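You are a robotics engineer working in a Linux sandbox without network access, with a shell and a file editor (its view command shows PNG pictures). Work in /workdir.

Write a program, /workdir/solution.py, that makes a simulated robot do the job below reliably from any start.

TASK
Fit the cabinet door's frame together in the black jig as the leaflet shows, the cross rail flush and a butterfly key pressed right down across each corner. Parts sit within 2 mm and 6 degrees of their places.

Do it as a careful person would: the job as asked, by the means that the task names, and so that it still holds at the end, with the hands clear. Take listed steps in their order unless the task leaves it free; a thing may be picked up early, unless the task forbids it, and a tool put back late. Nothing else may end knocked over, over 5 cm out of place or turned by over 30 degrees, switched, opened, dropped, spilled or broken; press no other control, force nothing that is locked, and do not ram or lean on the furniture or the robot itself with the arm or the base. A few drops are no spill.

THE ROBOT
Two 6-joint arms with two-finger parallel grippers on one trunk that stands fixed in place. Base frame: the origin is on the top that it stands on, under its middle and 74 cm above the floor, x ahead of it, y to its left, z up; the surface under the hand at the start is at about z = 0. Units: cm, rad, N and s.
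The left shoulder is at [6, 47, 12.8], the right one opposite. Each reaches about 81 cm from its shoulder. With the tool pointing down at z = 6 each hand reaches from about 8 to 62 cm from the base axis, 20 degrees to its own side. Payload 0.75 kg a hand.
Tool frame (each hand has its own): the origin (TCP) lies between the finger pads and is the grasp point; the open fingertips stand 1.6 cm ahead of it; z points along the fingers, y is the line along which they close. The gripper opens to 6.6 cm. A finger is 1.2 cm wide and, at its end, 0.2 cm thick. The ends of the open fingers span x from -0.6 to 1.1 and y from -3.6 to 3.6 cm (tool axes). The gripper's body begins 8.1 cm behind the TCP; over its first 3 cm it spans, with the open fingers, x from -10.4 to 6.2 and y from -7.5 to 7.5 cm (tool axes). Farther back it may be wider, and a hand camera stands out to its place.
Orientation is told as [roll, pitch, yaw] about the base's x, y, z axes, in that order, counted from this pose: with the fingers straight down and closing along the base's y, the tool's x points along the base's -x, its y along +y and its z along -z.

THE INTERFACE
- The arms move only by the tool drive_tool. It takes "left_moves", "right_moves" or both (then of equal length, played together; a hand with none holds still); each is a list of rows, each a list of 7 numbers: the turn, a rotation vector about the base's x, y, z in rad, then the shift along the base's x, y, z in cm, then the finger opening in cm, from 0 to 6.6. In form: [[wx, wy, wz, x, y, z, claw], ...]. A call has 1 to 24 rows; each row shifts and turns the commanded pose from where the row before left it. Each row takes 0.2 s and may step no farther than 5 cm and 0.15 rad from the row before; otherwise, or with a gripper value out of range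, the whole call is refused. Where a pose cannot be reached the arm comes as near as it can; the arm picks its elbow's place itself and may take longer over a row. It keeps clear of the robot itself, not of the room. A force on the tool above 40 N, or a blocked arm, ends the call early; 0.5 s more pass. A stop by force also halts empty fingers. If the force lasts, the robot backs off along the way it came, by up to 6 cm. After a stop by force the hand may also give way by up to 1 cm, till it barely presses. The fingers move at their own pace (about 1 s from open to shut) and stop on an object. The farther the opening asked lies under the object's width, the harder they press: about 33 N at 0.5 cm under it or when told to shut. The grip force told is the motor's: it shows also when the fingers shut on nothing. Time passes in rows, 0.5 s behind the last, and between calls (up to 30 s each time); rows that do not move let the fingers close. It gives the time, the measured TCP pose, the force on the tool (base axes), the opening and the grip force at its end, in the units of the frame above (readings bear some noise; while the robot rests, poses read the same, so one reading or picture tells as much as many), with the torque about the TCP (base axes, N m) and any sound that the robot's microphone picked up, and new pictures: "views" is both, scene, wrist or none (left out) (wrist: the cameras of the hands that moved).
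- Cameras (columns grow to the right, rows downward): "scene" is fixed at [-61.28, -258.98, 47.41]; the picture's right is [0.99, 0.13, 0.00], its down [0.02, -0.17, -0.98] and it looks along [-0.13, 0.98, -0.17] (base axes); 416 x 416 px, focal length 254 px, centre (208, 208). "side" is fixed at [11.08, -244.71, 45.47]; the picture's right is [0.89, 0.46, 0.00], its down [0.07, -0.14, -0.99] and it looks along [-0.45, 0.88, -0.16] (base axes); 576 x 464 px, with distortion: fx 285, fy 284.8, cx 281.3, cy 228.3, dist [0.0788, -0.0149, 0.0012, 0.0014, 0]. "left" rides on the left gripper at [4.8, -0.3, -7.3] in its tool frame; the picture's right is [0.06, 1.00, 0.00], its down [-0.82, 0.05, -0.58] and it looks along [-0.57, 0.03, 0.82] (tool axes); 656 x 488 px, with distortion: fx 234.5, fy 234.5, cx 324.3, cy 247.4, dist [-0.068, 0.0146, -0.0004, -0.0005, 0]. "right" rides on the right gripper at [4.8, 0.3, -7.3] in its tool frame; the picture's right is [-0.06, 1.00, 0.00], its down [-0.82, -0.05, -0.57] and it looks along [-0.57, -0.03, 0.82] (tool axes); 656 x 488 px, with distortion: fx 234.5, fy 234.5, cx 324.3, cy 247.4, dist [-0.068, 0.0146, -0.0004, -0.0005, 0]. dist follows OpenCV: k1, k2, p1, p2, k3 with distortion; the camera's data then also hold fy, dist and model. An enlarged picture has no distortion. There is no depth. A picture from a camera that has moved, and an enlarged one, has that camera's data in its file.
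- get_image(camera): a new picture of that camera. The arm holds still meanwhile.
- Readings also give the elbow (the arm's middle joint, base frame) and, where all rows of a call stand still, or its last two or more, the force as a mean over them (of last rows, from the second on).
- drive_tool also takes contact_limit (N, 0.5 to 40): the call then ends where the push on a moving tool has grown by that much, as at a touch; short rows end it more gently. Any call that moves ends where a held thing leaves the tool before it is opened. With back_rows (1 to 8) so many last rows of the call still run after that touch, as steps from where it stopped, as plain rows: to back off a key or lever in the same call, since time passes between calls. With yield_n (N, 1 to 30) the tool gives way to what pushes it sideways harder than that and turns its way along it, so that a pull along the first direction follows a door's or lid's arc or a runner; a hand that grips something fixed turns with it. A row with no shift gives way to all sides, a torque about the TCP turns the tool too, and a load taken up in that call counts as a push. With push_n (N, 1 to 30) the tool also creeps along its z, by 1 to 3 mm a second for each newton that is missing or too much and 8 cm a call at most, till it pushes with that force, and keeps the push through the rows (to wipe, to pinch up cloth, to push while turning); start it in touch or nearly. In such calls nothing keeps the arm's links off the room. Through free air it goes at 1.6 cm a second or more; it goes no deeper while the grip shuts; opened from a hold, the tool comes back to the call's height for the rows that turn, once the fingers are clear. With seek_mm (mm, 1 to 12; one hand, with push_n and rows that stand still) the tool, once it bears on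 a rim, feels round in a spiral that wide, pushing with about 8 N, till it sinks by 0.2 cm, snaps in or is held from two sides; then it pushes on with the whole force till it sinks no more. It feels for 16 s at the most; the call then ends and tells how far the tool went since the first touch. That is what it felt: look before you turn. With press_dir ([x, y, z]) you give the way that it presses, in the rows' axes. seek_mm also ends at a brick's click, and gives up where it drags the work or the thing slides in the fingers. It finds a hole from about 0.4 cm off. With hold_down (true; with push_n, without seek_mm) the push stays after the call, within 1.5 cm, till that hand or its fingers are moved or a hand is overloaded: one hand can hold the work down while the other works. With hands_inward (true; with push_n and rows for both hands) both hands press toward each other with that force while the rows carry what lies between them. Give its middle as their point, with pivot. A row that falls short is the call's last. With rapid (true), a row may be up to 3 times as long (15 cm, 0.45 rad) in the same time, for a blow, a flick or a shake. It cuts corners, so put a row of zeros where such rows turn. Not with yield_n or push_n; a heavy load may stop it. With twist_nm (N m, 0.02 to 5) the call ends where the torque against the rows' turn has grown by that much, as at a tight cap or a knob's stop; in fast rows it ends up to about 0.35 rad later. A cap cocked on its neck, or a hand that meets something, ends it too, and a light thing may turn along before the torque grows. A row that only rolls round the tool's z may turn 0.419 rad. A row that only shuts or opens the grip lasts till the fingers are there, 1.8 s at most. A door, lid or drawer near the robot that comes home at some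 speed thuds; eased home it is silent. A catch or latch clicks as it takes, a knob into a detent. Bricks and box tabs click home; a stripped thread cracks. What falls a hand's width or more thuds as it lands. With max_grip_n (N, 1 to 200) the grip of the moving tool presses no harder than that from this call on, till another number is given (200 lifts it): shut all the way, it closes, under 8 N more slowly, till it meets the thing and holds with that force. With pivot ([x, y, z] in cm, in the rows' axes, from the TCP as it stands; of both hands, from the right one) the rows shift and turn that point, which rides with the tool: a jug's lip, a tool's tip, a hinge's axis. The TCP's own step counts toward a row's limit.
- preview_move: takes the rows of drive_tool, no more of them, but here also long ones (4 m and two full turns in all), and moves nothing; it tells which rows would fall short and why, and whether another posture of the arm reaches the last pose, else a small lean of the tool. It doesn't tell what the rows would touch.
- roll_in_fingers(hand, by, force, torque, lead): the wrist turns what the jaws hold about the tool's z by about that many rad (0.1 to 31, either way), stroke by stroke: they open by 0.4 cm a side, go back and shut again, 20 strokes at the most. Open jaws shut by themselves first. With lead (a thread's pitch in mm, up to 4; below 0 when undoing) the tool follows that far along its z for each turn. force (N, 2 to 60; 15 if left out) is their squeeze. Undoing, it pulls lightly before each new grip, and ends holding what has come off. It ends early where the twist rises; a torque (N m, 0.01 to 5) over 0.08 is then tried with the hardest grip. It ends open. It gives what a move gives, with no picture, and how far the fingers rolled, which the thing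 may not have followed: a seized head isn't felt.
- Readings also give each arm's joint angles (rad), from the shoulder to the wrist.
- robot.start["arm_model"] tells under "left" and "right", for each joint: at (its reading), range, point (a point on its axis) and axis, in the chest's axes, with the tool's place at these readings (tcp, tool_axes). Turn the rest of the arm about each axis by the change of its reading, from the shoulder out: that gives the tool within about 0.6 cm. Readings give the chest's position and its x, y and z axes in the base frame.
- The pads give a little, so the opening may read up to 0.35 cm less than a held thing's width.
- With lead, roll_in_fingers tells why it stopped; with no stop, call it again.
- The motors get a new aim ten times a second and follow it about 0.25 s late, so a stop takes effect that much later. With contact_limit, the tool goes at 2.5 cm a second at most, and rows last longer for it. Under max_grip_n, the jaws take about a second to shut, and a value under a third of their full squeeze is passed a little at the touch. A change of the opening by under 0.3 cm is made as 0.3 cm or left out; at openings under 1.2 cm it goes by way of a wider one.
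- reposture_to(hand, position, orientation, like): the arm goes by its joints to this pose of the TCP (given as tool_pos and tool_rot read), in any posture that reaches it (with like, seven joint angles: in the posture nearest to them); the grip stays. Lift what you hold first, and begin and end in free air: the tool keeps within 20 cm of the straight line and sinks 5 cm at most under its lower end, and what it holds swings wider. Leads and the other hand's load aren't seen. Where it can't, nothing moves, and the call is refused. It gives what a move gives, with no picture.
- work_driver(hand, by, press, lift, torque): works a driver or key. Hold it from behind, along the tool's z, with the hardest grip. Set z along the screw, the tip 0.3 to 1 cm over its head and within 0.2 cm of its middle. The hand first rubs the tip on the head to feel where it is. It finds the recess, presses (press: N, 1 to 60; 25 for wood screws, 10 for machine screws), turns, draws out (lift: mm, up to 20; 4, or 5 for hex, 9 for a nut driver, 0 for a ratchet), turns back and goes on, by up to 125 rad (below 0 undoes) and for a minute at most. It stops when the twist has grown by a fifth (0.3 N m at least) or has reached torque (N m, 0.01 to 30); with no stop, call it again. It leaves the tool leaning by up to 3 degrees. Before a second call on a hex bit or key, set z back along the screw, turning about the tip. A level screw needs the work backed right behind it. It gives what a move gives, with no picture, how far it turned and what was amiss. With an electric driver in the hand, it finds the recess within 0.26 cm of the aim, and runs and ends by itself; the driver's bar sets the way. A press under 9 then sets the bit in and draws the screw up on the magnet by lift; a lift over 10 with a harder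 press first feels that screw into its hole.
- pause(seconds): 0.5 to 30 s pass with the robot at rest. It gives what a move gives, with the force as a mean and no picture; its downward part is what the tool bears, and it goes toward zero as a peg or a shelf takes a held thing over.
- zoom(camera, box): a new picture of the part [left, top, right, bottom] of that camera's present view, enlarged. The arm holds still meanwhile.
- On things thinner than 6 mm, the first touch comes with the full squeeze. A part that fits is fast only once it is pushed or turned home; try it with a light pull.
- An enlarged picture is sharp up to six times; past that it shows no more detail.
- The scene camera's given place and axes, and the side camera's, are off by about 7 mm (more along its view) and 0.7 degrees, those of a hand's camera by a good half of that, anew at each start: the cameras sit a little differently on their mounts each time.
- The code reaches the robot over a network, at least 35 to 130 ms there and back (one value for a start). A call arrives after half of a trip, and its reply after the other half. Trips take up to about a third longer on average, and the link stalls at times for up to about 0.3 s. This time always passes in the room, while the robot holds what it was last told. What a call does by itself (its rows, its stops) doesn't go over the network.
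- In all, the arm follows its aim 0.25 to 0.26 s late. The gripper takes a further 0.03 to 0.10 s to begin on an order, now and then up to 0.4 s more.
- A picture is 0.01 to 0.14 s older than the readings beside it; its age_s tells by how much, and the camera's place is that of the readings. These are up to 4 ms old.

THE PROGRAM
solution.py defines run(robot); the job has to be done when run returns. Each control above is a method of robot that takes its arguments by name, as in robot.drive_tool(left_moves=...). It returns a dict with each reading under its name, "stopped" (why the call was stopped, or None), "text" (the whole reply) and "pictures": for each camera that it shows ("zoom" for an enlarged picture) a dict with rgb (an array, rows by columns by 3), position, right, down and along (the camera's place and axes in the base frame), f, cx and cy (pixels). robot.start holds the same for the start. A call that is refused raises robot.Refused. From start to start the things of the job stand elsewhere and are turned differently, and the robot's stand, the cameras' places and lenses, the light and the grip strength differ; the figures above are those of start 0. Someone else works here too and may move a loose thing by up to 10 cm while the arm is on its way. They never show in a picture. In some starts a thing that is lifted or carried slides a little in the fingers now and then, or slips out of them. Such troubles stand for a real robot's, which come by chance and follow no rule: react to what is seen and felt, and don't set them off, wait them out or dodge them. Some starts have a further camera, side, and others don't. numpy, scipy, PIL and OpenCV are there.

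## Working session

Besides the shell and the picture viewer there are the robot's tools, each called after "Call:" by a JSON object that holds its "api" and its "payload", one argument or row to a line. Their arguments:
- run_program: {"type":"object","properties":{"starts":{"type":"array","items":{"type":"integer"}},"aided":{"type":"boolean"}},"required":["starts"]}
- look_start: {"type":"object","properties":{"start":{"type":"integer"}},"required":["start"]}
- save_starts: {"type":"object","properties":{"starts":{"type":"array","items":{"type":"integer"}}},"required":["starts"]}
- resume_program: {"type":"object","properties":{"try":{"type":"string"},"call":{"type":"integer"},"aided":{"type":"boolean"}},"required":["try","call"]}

Start 0 reads:
time: 0.0
left_tool_pos: [28.7, 1.85, 21.32]
left_tool_rot: [0.021, 0.012, -0.008]
left_contact_force: [-0.5, 0.0, -0.3]
left_torque: [0.01, 0.02, 0.01]
left_grip_width: 6.6
left_gripper_force: 0.1
left_joint angles: [1.105, 0.6, 0.0, 0.731, 0.002, 1.833, 1.096]
left_elbow: [15.81, 27.5, 34.2]
right_tool_pos: [33.21, -25.3, 21.62]
right_tool_rot: [-0.012, 0.014, 0.005]
right_contact_force: [-0.7, -0.2, -0.9]
right_torque: [-0.02, -0.02, 0.0]
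right_grip_width: 6.6
right_gripper_force: 0.1
right_joint angles: [0.674, -0.024, 0.0, 1.641, 0.0, 1.545, 0.667]
right_elbow: [10.12, -43.81, 42.92]
chest position: [0.0, 0.01, 12.82]
chest axes: [[1.0, 0.0, 0.0], [0.0, 1.0, 0.0], [0.0, 0.0, 1.0]]
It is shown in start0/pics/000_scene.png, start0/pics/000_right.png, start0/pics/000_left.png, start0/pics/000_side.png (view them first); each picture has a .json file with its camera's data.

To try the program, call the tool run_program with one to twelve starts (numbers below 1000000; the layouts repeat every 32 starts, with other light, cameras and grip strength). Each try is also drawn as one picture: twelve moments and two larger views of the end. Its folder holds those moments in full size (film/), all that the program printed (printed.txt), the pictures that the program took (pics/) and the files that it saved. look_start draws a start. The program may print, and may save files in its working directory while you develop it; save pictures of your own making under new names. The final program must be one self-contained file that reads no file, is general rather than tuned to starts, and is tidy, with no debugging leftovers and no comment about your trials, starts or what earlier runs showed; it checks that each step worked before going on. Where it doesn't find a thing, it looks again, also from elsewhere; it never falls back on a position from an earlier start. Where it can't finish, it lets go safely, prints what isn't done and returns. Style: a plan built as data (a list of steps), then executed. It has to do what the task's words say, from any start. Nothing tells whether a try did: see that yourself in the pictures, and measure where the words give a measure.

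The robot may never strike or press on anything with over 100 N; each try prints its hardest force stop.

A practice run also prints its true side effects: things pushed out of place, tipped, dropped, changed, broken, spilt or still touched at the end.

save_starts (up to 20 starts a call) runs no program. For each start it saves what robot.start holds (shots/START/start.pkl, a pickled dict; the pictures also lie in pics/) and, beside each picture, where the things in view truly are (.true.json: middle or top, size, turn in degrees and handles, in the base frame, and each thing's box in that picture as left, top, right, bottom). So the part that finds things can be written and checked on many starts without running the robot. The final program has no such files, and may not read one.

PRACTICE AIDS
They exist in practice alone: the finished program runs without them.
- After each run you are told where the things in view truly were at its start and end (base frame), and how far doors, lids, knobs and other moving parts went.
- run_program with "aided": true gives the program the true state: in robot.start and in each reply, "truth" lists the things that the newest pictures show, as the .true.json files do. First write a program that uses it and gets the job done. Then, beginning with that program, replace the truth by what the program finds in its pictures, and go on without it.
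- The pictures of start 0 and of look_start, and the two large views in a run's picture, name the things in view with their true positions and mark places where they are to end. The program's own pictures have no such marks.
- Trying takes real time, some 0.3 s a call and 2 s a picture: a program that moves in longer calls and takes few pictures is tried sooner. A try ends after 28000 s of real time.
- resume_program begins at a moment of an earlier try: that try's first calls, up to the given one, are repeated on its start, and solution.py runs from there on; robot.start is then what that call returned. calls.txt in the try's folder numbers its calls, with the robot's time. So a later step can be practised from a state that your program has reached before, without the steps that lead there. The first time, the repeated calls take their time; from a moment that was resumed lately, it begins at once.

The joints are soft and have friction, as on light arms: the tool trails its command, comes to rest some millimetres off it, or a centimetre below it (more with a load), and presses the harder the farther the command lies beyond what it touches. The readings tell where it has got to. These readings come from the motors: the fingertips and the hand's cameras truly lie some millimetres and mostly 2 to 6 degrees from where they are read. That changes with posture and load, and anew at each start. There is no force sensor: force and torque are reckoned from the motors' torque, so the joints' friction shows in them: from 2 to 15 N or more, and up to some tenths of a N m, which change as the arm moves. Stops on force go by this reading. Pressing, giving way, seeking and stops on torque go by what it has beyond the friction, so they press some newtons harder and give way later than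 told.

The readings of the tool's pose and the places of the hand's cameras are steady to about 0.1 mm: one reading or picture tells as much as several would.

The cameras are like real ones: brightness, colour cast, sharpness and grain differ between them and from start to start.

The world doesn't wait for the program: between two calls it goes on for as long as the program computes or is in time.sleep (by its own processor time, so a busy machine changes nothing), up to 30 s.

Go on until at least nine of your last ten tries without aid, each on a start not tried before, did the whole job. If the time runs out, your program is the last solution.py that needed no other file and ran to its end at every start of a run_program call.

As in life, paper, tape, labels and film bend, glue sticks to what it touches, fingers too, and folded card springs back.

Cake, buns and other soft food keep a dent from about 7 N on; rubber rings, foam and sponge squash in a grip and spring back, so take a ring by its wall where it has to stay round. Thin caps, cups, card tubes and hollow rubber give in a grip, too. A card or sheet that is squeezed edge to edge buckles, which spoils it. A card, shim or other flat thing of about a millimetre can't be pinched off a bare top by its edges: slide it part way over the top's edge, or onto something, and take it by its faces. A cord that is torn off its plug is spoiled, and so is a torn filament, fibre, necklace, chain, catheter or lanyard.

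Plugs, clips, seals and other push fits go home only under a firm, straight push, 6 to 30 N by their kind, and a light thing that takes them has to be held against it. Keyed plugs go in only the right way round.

```bash
cd /workdir; ls -laR . | head -60; cat start0/pics/*.json; nproc; free -g; python3 -c "import cv2, scipy, numpy, sys; print(cv2.__version__, scipy.__version__, numpy.__version__, sys.version)"
```

```text
.:
total 16
drwxr-xr-x  4 agent agent 4096 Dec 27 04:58 .
drwxr-xr-x 22 root  root  4096 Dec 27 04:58 ..
drwxr-xr-x  2 agent agent 4096 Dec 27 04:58 pics
drwxr-xr-x  3 agent agent 4096 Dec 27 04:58 start0

./pics:
total 8
drwxr-xr-x 2 agent agent 4096 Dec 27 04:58 .
drwxr-xr-x 4 agent agent 4096 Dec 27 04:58 ..

./start0:
total 12
drwxr-xr-x 3 agent agent 4096 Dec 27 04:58 .
drwxr-xr-x 4 agent agent 4096 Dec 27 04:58 ..
drwxr-xr-x 2 agent agent 4096 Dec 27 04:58 pics

./start0/pics:
total 1596
drwxr-xr-x 2 agent agent   4096 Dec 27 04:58 .
drwxr-xr-x 3 agent agent   4096 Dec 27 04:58 ..
-rw-r--r-- 1 agent agent    273 Jan  1  1970 000_left.json
-rw-r--r-- 1 agent agent 461216 Jan  1  1970 000_left.png
-rw-r--r-- 1 agent agent    277 Jan  1  1970 000_right.json
-rw-r--r-- 1 agent agent 448842 Jan  1  1970 000_right.png
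-rw-r--r-- 1 agent agent    194 Jan  1  1970 000_scene.json
-rw-r--r-- 1 agent agent 251857 Jan  1  1970 000_scene.png
-rw-r--r-- 1 agent agent    269 Jan  1  1970 000_side.json
-rw-r--r-- 1 agent agent 439678 Jan  1  1970 000_side.png
{"position": [23.99, 1.54, 28.65], "right": [-0.0527, 0.9984, 0.0204], "down": [0.8232, 0.0318, 0.5668], "along": [0.5652, 0.0467, -0.8236], "f": 234.5, "cx": 324.3, "cy": 247.4, "fy": 234.5, "dist": [-0.068, 0.0146, -0.0004, -0.0005, 0], "model": "radial", "age_s": 0.103}{"position": [28.61, -24.91, 28.97], "right": [0.0526, 0.9985, -0.0132], "down": [0.8251, -0.0361, 0.5639], "along": [0.5625, -0.0406, -0.8258], "f": 234.5, "cx": 324.3, "cy": 247.4, "fy": 234.5, "dist": [-0.068, 0.0146, -0.0004, -0.0005, 0], "model": "radial", "age_s": 0.095}{"position": [-61.28, -258.98, 47.41], "right": [0.9915, 0.1299, 0.0], "down": [0.0224, -0.171, -0.985], "along": [-0.128, 0.9767, -0.1724], "f": 254.5, "cx": 208.0, "cy": 208.0, "age_s": 0.097}{"position": [11.08, -244.71, 45.47], "right": [0.8879, 0.46, 0.0], "down": [0.072, -0.139, -0.9877], "along": [-0.4543, 0.877, -0.1566], "f": 285.0, "cx": 281.3, "cy": 228.3, "fy": 284.8, "dist": [0.0788, -0.0149, 0.0012, 0.0014, 0], "model": "radial", "age_s": 0.097}2
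               total        used        free      shared  buff/cache   available
Mem:               3           0           3           0           0           3
Swap:              0           0           0
4.12.0 1.16.1 2.3.5 3.13.15 (main, Aug  5 2026, 12:25:43) [GCC 15.3.0]
```

View /workdir/start0/pics/000_scene.png

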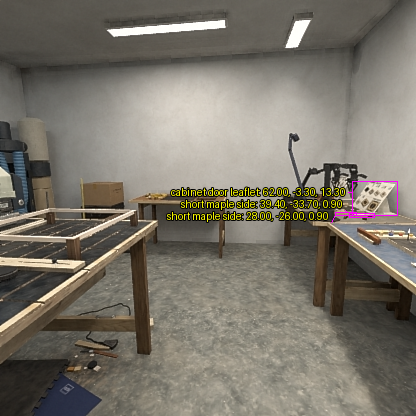

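View /workdir/start0/pics/000_right.png

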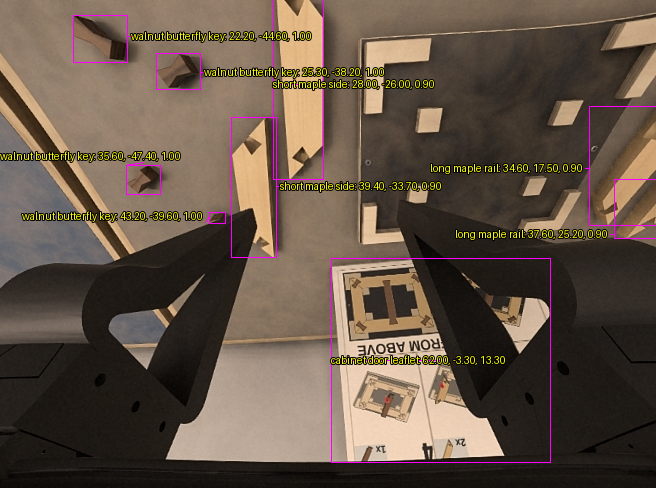

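View /workdir/start0/pics/000_left.png

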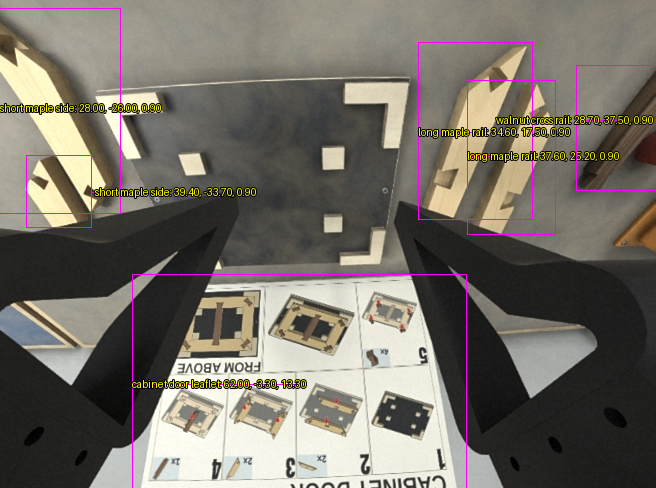

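View /workdir/start0/pics/000_side.png

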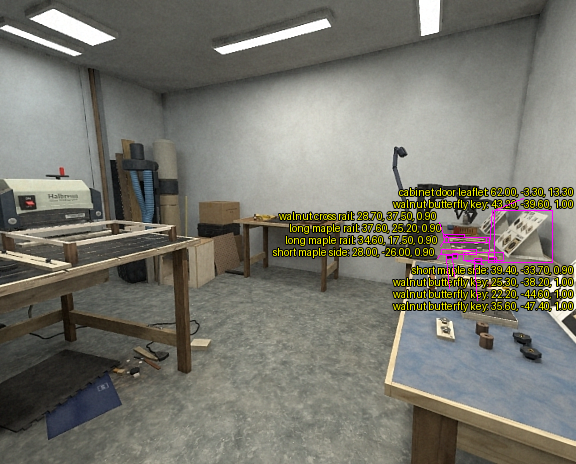

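Call:
{"api": "save_starts", "payload": {
  "starts": [0,1,2,3,4,5,6,7,8,9,10,11,12,13,14,15]
}}

```text
shots/0: start.pkl, pics/000_scene.true.json, pics/000_right.true.json, pics/000_left.true.json, pics/000_side.true.json
shots/1: start.pkl, pics/000_scene.true.json, pics/000_right.true.json, pics/000_left.true.json, pics/000_side.true.json
shots/2: start.pkl, pics/000_scene.true.json, pics/000_right.true.json, pics/000_left.true.json, pics/000_side.true.json
shots/3: start.pkl, pics/000_scene.true.json, pics/000_right.true.json, pics/000_left.true.json, pics/000_side.true.json
shots/4: start.pkl, pics/000_scene.true.json, pics/000_right.true.json, pics/000_left.true.json, pics/000_side.true.json
shots/5: start.pkl, pics/000_scene.true.json, pics/000_right.true.json, pics/000_left.true.json, pics/000_side.true.json
shots/6: start.pkl, pics/000_scene.true.json, pics/000_right.true.json, pics/000_left.true.json, pics/000_side.true.json
shots/7: start.pkl, pics/000_scene.true.json, pics/000_right.true.json, pics/000_left.true.json, pics/000_side.true.json
shots/8: start.pkl, pics/000_scene.true.json, pics/000_right.true.json, pics/000_left.true.json, pics/000_side.true.json
shots/9: start.pkl, pics/000_scene.true.json, pics/000_right.true.json, pics/000_left.true.json, pics/000_side.true.json
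shots/10: start.pkl, pics/000_scene.true.json, pics/000_right.true.json, pics/000_left.true.json, pics/000_side.true.json
shots/11: start.pkl, pics/000_scene.true.json, pics/000_right.true.json, pics/000_left.true.json, pics/000_side.true.json
shots/12: start.pkl, pics/000_scene.true.json, pics/000_right.true.json, pics/000_left.true.json, pics/000_side.true.json
shots/13: start.pkl, pics/000_scene.true.json, pics/000_right.true.json, pics/000_left.true.json, pics/000_side.true.json
shots/14: start.pkl, pics/000_scene.true.json, pics/000_right.true.json, pics/000_left.true.json, pics/000_side.true.json
shots/15: start.pkl, pics/000_scene.true.json, pics/000_right.true.json, pics/000_left.true.json, pics/000_side.true.json
```

```bash
cd /workdir; ls -R shots/0; cat shots/0/pics/000_left.true.json; echo; cat shots/0/pics/000_right.true.json; echo; cat shots/0/pics/000_side.true.json; python3 -c "
import pickle
d=pickle.load(open('shots/0/start.pkl','rb'))
for k,v in d.items():
    if k=='pictures':
        for c,p in v.items():
            print(c,{a:(b.shape if hasattr(b,'shape') and b.ndim==3 else b) for a,b in p.items()})
    else: print(k,repr(v))
"
```

```text
shots/0:
pics
start.pkl

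shots/0/pics:
000_left.json
000_left.png
000_left.true.json
000_right.json
000_right.png
000_right.true.json
000_scene.json
000_scene.png
000_scene.true.json
000_side.json
000_side.png
000_side.true.json
{"time_s": 0.0, "things": [{"name": "long maple rail", "centre": [34.6, 17.5, 0.9], "size": [25.8, 4.0, 1.8], "yaw": 175.0, "tilt": 0, "foot_top_z": [0.0, 1.8], "box": [418, 42, 532, 219]}, {"name": "long maple rail", "centre": [37.6, 25.2, 0.9], "size": [25.8, 4.0, 1.8], "yaw": 1.0, "tilt": 0, "foot_top_z": [0.0, 1.8], "box": [467, 80, 555, 234]}, {"name": "short maple side", "centre": [28.0, -26.0, 0.9], "size": [18.8, 4.0, 1.8], "yaw": -5.0, "tilt": 0, "foot_top_z": [0.0, 1.8], "box": [-19, 8, 120, 213]}, {"name": "short maple side", "centre": [39.4, -33.7, 0.9], "size": [18.8, 4.0, 1.8], "yaw": 172.0, "tilt": 0, "foot_top_z": [0.0, 1.8], "box": [26, 155, 91, 227]}, {"name": "walnut cross rail", "centre": [28.7, 37.5, 0.9], "size": [14.9, 2.6, 1.8], "yaw": 178.0, "tilt": 0, "foot_top_z": [0.0, 1.8], "box": [576, 65, 661, 190]}, {"name": "walnut butterfly key", "centre": [25.3, -38.2, 1.0], "size": [3.0, 1.7, 2.0], "yaw": 110.0, "tilt": 0, "foot_top_z": [0.0, 2.0]}, {"name": "walnut butterfly key", "centre": [22.2, -44.6, 1.0], "size": [3.0, 1.7, 2.0], "yaw": 51.0, "tilt": 0, "foot_top_z": [0.0, 2.0]}, {"name": "walnut butterfly key", "centre": [35.6, -47.4, 1.0], "size": [3.0, 1.7, 2.0], "yaw": 120.0, "tilt": 0, "foot_top_z": [0.0, 2.0]}, {"name": "walnut butterfly key", "centre": [43.2, -39.6, 1.0], "size": [3.0, 1.7, 2.0], "yaw": 5.0, "tilt": 0, "foot_top_z": [0.0, 2.0]}, {"name": "cabinet door leaflet", "centre": [62.0, -3.3, 13.3], "size": [42.0, 19.3, 26.5], "yaw": -89.0, "tilt": 0, "foot_top_z": [0.0, 26.5], "box": [132, 274, 466, 497]}]}
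{"time_s": 0.0, "things": [{"name": "long maple rail", "centre": [34.6, 17.5, 0.9], "size": [25.8, 4.0, 1.8], "yaw": 175.0, "tilt": 0, "foot_top_z": [0.0, 1.8], "box": [589, 106, 659, 225]}, {"name": "long maple rail", "centre": [37.6, 25.2, 0.9], "size": [25.8, 4.0, 1.8], "yaw": 1.0, "tilt": 0, "foot_top_z": [0.0, 1.8], "box": [614, 179, 658, 238]}, {"name": "short maple side", "centre": [28.0, -26.0, 0.9], "size": [18.8, 4.0, 1.8], "yaw": -5.0, "tilt": 0, "foot_top_z": [0.0, 1.8], "box": [273, -6, 323, 179]}, {"name": "short maple side", "centre": [39.4, -33.7, 0.9], "size": [18.8, 4.0, 1.8], "yaw": 172.0, "tilt": 0, "foot_top_z": [0.0, 1.8], "box": [231, 117, 276, 257]}, {"name": "walnut cross rail", "centre": [28.7, 37.5, 0.9], "size": [14.9, 2.6, 1.8], "yaw": 178.0, "tilt": 0, "foot_top_z": [0.0, 1.8]}, {"name": "walnut butterfly key", "centre": [25.3, -38.2, 1.0], "size": [3.0, 1.7, 2.0], "yaw": 110.0, "tilt": 0, "foot_top_z": [0.0, 2.0], "box": [156, 53, 200, 89]}, {"name": "walnut butterfly key", "centre": [22.2, -44.6, 1.0], "size": [3.0, 1.7, 2.0], "yaw": 51.0, "tilt": 0, "foot_top_z": [0.0, 2.0], "box": [73, 15, 127, 62]}, {"name": "walnut butterfly key", "centre": [35.6, -47.4, 1.0], "size": [3.0, 1.7, 2.0], "yaw": 120.0, "tilt": 0, "foot_top_z": [0.0, 2.0], "box": [126, 165, 160, 194]}, {"name": "walnut butterfly key", "centre": [43.2, -39.6, 1.0], "size": [3.0, 1.7, 2.0], "yaw": 5.0, "tilt": 0, "foot_top_z": [0.0, 2.0], "box": [209, 212, 225, 223]}, {"name": "cabinet door leaflet", "centre": [62.0, -3.3, 13.3], "size": [42.0, 19.3, 26.5], "yaw": -89.0, "tilt": 0, "foot_top_z": [0.0, 26.5], "box": [331, 258, 550, 462]}]}
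{"time_s": 0.0, "things": [{"name": "long maple rail", "centre": [34.6, 17.5, 0.9], "size": [25.8, 4.0, 1.8], "yaw": 175.0, "tilt": 0, "foot_top_z": [0.0, 1.8], "box": [444, 237, 486, 242]}, {"name": "long maple rail", "centre": [37.6, 25.2, 0.9], "size": [25.8, 4.0, 1.8], "yaw": 1.0, "tilt": 0, "foot_top_z": [0.0, 1.8], "box": [448, 237, 489, 242]}, {"name": "short maple side", "centre": [28.0, -26.0, 0.9], "size": [18.8, 4.0, 1.8], "yaw": -5.0, "tilt": 0, "foot_top_z": [0.0, 1.8], "box": [441, 249, 476, 254]}, {"name": "short maple side", "centre": [39.4, -33.7, 0.9], "size": [18.8, 4.0, 1.8], "yaw": 172.0, "tilt": 0, "foot_top_z": [0.0, 1.8], "box": [463, 252, 503, 260]}, {"name": "walnut cross rail", "centre": [28.7, 37.5, 0.9], "size": [14.9, 2.6, 1.8], "yaw": 178.0, "tilt": 0, "foot_top_z": [0.0, 1.8], "box": [443, 234, 464, 237]}, {"name": "walnut butterfly key", "centre": [25.3, -38.2, 1.0], "size": [3.0, 1.7, 2.0], "yaw": 110.0, "tilt": 0, "foot_top_z": [0.0, 2.0], "box": [452, 253, 457, 258]}, {"name": "walnut butterfly key", "centre": [22.2, -44.6, 1.0], "size": [3.0, 1.7, 2.0], "yaw": 51.0, "tilt": 0, "foot_top_z": [0.0, 2.0], "box": [446, 255, 452, 259]}, {"name": "walnut butterfly key", "centre": [35.6, -47.4, 1.0], "size": [3.0, 1.7, 2.0], "yaw": 120.0, "tilt": 0, "foot_top_z": [0.0, 2.0], "box": [474, 258, 481, 263]}, {"name": "walnut butterfly key", "centre": [43.2, -39.6, 1.0], "size": [3.0, 1.7, 2.0], "yaw": 5.0, "tilt": 0, "foot_top_z": [0.0, 2.0], "box": [488, 257, 496, 262]}, {"name": "cabinet door leaflet", "centre": [62.0, -3.3, 13.3], "size": [42.0, 19.3, 26.5], "yaw": -89.0, "tilt": 0, "foot_top_z": [0.0, 26.5], "box": [494, 210, 552, 262]}]}stopped None
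text 'time: 0.0\nleft_tool_pos: [28.7, 1.85, 21.32]\nleft_tool_rot: [0.021, 0.012, -0.008]\nleft_contact_force: [-0.5, 0.0, -0.3]\nleft_torque: [0.01, 0.02, 0.01]\nleft_grip_width: 6.6\nleft_gripper_force: 0.1\nleft_joint angles: [1.105, 0.6, 0.0, 0.731, 0.002, 1.833, 1.096]\nleft_elbow: [15.81, 27.5, 34.2]\nright_tool_pos: [33.21, -25.3, 21.62]\nright_tool_rot: [-0.012, 0.014, 0.005]\nright_contact_force: [-0.7, -0.2, -0.9]\nright_torque: [-0.02, -0.02, 0.0]\nright_grip_width: 6.6\nright_gripper_force: 0.1\nright_joint angles: [0.674, -0.024, 0.0, 1.641, 0.0, 1.545, 0.667]\nright_elbow: [10.12, -43.81, 42.92]\nchest position: [0.0, 0.01, 12.82]\nchest axes: [[1.0, 0.0, 0.0], [0.0, 1.0, 0.0], [0.0, 0.0, 1.0]]'
time 0.0
left_tool_pos [28.7, 1.85, 21.32]
left_tool_rot [0.021, 0.012, -0.008]
left_contact_force [-0.5, 0.0, -0.3]
left_torque [0.01, 0.02, 0.01]
left_grip_width 6.6
left_gripper_force 0.1
left_joint angles [1.105, 0.6, 0.0, 0.731, 0.002, 1.833, 1.096]
left_elbow [15.81, 27.5, 34.2]
right_tool_pos [33.21, -25.3, 21.62]
right_tool_rot [-0.012, 0.014, 0.005]
right_contact_force [-0.7, -0.2, -0.9]
right_torque [-0.02, -0.02, 0.0]
right_grip_width 6.6
right_gripper_force 0.1
right_joint angles [0.674, -0.024, 0.0, 1.641, 0.0, 1.545, 0.667]
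right_elbow [10.12, -43.81, 42.92]
chest position [0.0, 0.01, 12.82]
chest axes [[1.0, 0.0, 0.0], [0.0, 1.0, 0.0], [0.0, 0.0, 1.0]]
scene {'position': array([ -61.28, -258.98,   47.41]), 'right': array([0.9915, 0.1299, 0.    ]), 'down': array([ 0.0224, -0.171 , -0.985 ]), 'along': array([-0.128 ,  0.9767, -0.1724]), 'f': 254.5, 'cx': 208.0, 'cy': 208.0, 'age_s': 0.097, 'rgb': (416, 416, 3)}
right {'position': array([ 28.61, -24.91,  28.97]), 'right': array([ 0.0526,  0.9985, -0.0132]), 'down': array([ 0.8251, -0.0361,  0.5639]), 'along': array([ 0.5625, -0.0406, -0.8258]), 'f': 234.5, 'cx': 324.3, 'cy': 247.4, 'fy': 234.5, 'dist': array([-0.068 ,  0.0146, -0.0004, -0.0005,  0.    ]), 'model': 'radial', 'age_s': 0.095, 'rgb': (488, 656, 3)}
left {'position': array([23.99,  1.54, 28.65]), 'right': array([-0.0527,  0.9984,  0.0204]), 'down': array([0.8232, 0.0318, 0.5668]), 'along': array([ 0.5652,  0.0467, -0.8236]), 'f': 234.5, 'cx': 324.3, 'cy': 247.4, 'fy': 234.5, 'dist': array([-0.068 ,  0.0146, -0.0004, -0.0005,  0.    ]), 'model': 'radial', 'age_s': 0.103, 'rgb': (488, 656, 3)}
side {'position': array([  11.08, -244.71,   45.47]), 'right': array([0.8879, 0.46  , 0.    ]), 'down': array([ 0.072 , -0.139 , -0.9877]), 'along': array([-0.4543,  0.877 , -0.1566]), 'f': 285.0, 'cx': 281.3, 'cy': 228.3, 'fy': 284.8, 'dist': array([ 0.0788, -0.0149,  0.0012,  0.0014,  0.    ]), 'model': 'radial', 'age_s': 0.097, 'rgb': (464, 576, 3)}
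arm_model {'left': {'at': [1.10462, 0.60057, 0.0, 0.73147, 0.00175, 1.83329, 1.09519], 'range': [[-3.05433, 3.05433], [-1.81514, 1.22173], [0.0, 0.0], [0.03491, 3.10669], [-3.05433, 3.05433], [-1.8326, 2.19911], [-3.05433, 3.05433]], 'point': [[6.0, 47.0, -4.8], [6.0, 47.0, 0.0], [6.0, 47.0, 0.0], [15.83, 27.47, 21.39], [24.56, 10.11, 26.12], [28.93, 1.43, 28.48], [28.81, 1.64, 18.01]], 'axis': [[0.0, 0.0, -1.0], [0.8933, 0.4495, 0.0], [0.0, 0.0, 0.0], [0.8933, 0.4495, 0.0], [-0.4368, 0.8679, -0.2365], [0.8934, 0.4492, -0.0016], [0.0121, -0.0204, 0.9997]], 'slides': [False, False, False, False, False, False, False], 'tcp': [28.7, 1.84, 8.51], 'tool_axes': [[-0.9999, 0.0088, 0.0115], [0.009, 0.9998, 0.0203], [-0.0113, 0.0204, -0.9997]]}, 'right': {'at': [0.67317, -0.02478, 0.0, 1.64026, 0.00017, 1.54531, 0.66706], 'range': [[-3.05433, 3.05433], [-1.81514, 1.22173], [0.0, 0.0], [0.03491, 3.10669], [-3.05433, 3.05433], [-1.8326, 2.19911], [-3.05433, 3.05433]], 'point': [[6.0, -47.0, -4.8], [6.0, -47.0, 0.0], [6.0, -47.0, 0.0], [10.07, -43.75, 30.14], [25.69, -31.3, 29.25], [33.5, -25.07, 28.8], [33.34, -25.19, 18.33]], 'axis': [[0.0, 0.0, 1.0], [-0.6235, 0.7818, 0.0], [0.0, 0.0, 0.0], [-0.6235, 0.7818, 0.0], [0.7811, 0.6229, -0.0446], [-0.6235, 0.7818, 0.0002], [-0.0152, -0.0118, -0.9998]], 'slides': [False, False, False, False, False, False, False], 'tcp': [33.21, -25.3, 8.83], 'tool_axes': [[-0.9999, -0.0053, 0.0144], [-0.0055, 0.9999, -0.0117], [-0.0144, -0.0118, -0.9998]]}}
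```

Call:
{"api": "save_starts", "payload": {
  "starts": [16,17,18,19,20,21,22,23,24,25,26,27,28,29,30,31]
}}

```text
shots/16: start.pkl, pics/000_scene.true.json, pics/000_right.true.json, pics/000_left.true.json, pics/000_side.true.json
shots/17: start.pkl, pics/000_scene.true.json, pics/000_right.true.json, pics/000_left.true.json, pics/000_side.true.json
shots/18: start.pkl, pics/000_scene.true.json, pics/000_right.true.json, pics/000_left.true.json, pics/000_side.true.json
shots/19: start.pkl, pics/000_scene.true.json, pics/000_right.true.json, pics/000_left.true.json, pics/000_side.true.json
shots/20: start.pkl, pics/000_scene.true.json, pics/000_right.true.json, pics/000_left.true.json, pics/000_side.true.json
shots/21: start.pkl, pics/000_scene.true.json, pics/000_right.true.json, pics/000_left.true.json, pics/000_side.true.json
shots/22: start.pkl, pics/000_scene.true.json, pics/000_right.true.json, pics/000_left.true.json, pics/000_side.true.json
shots/23: start.pkl, pics/000_scene.true.json, pics/000_right.true.json, pics/000_left.true.json, pics/000_side.true.json
shots/24: start.pkl, pics/000_scene.true.json, pics/000_right.true.json, pics/000_left.true.json, pics/000_side.true.json
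shots/25: start.pkl, pics/000_scene.true.json, pics/000_right.true.json, pics/000_left.true.json, pics/000_side.true.json
shots/26: start.pkl, pics/000_scene.true.json, pics/000_right.true.json, pics/000_left.true.json, pics/000_side.true.json
shots/27: start.pkl, pics/000_scene.true.json, pics/000_right.true.json, pics/000_left.true.json, pics/000_side.true.json
shots/28: start.pkl, pics/000_scene.true.json, pics/000_right.true.json, pics/000_left.true.json, pics/000_side.true.json
shots/29: start.pkl, pics/000_scene.true.json, pics/000_right.true.json, pics/000_left.true.json, pics/000_side.true.json
shots/30: start.pkl, pics/000_scene.true.json, pics/000_right.true.json, pics/000_left.true.json, pics/000_side.true.json
shots/31: start.pkl, pics/000_scene.true.json, pics/000_right.true.json, pics/000_left.true.json, pics/000_side.true.json
```

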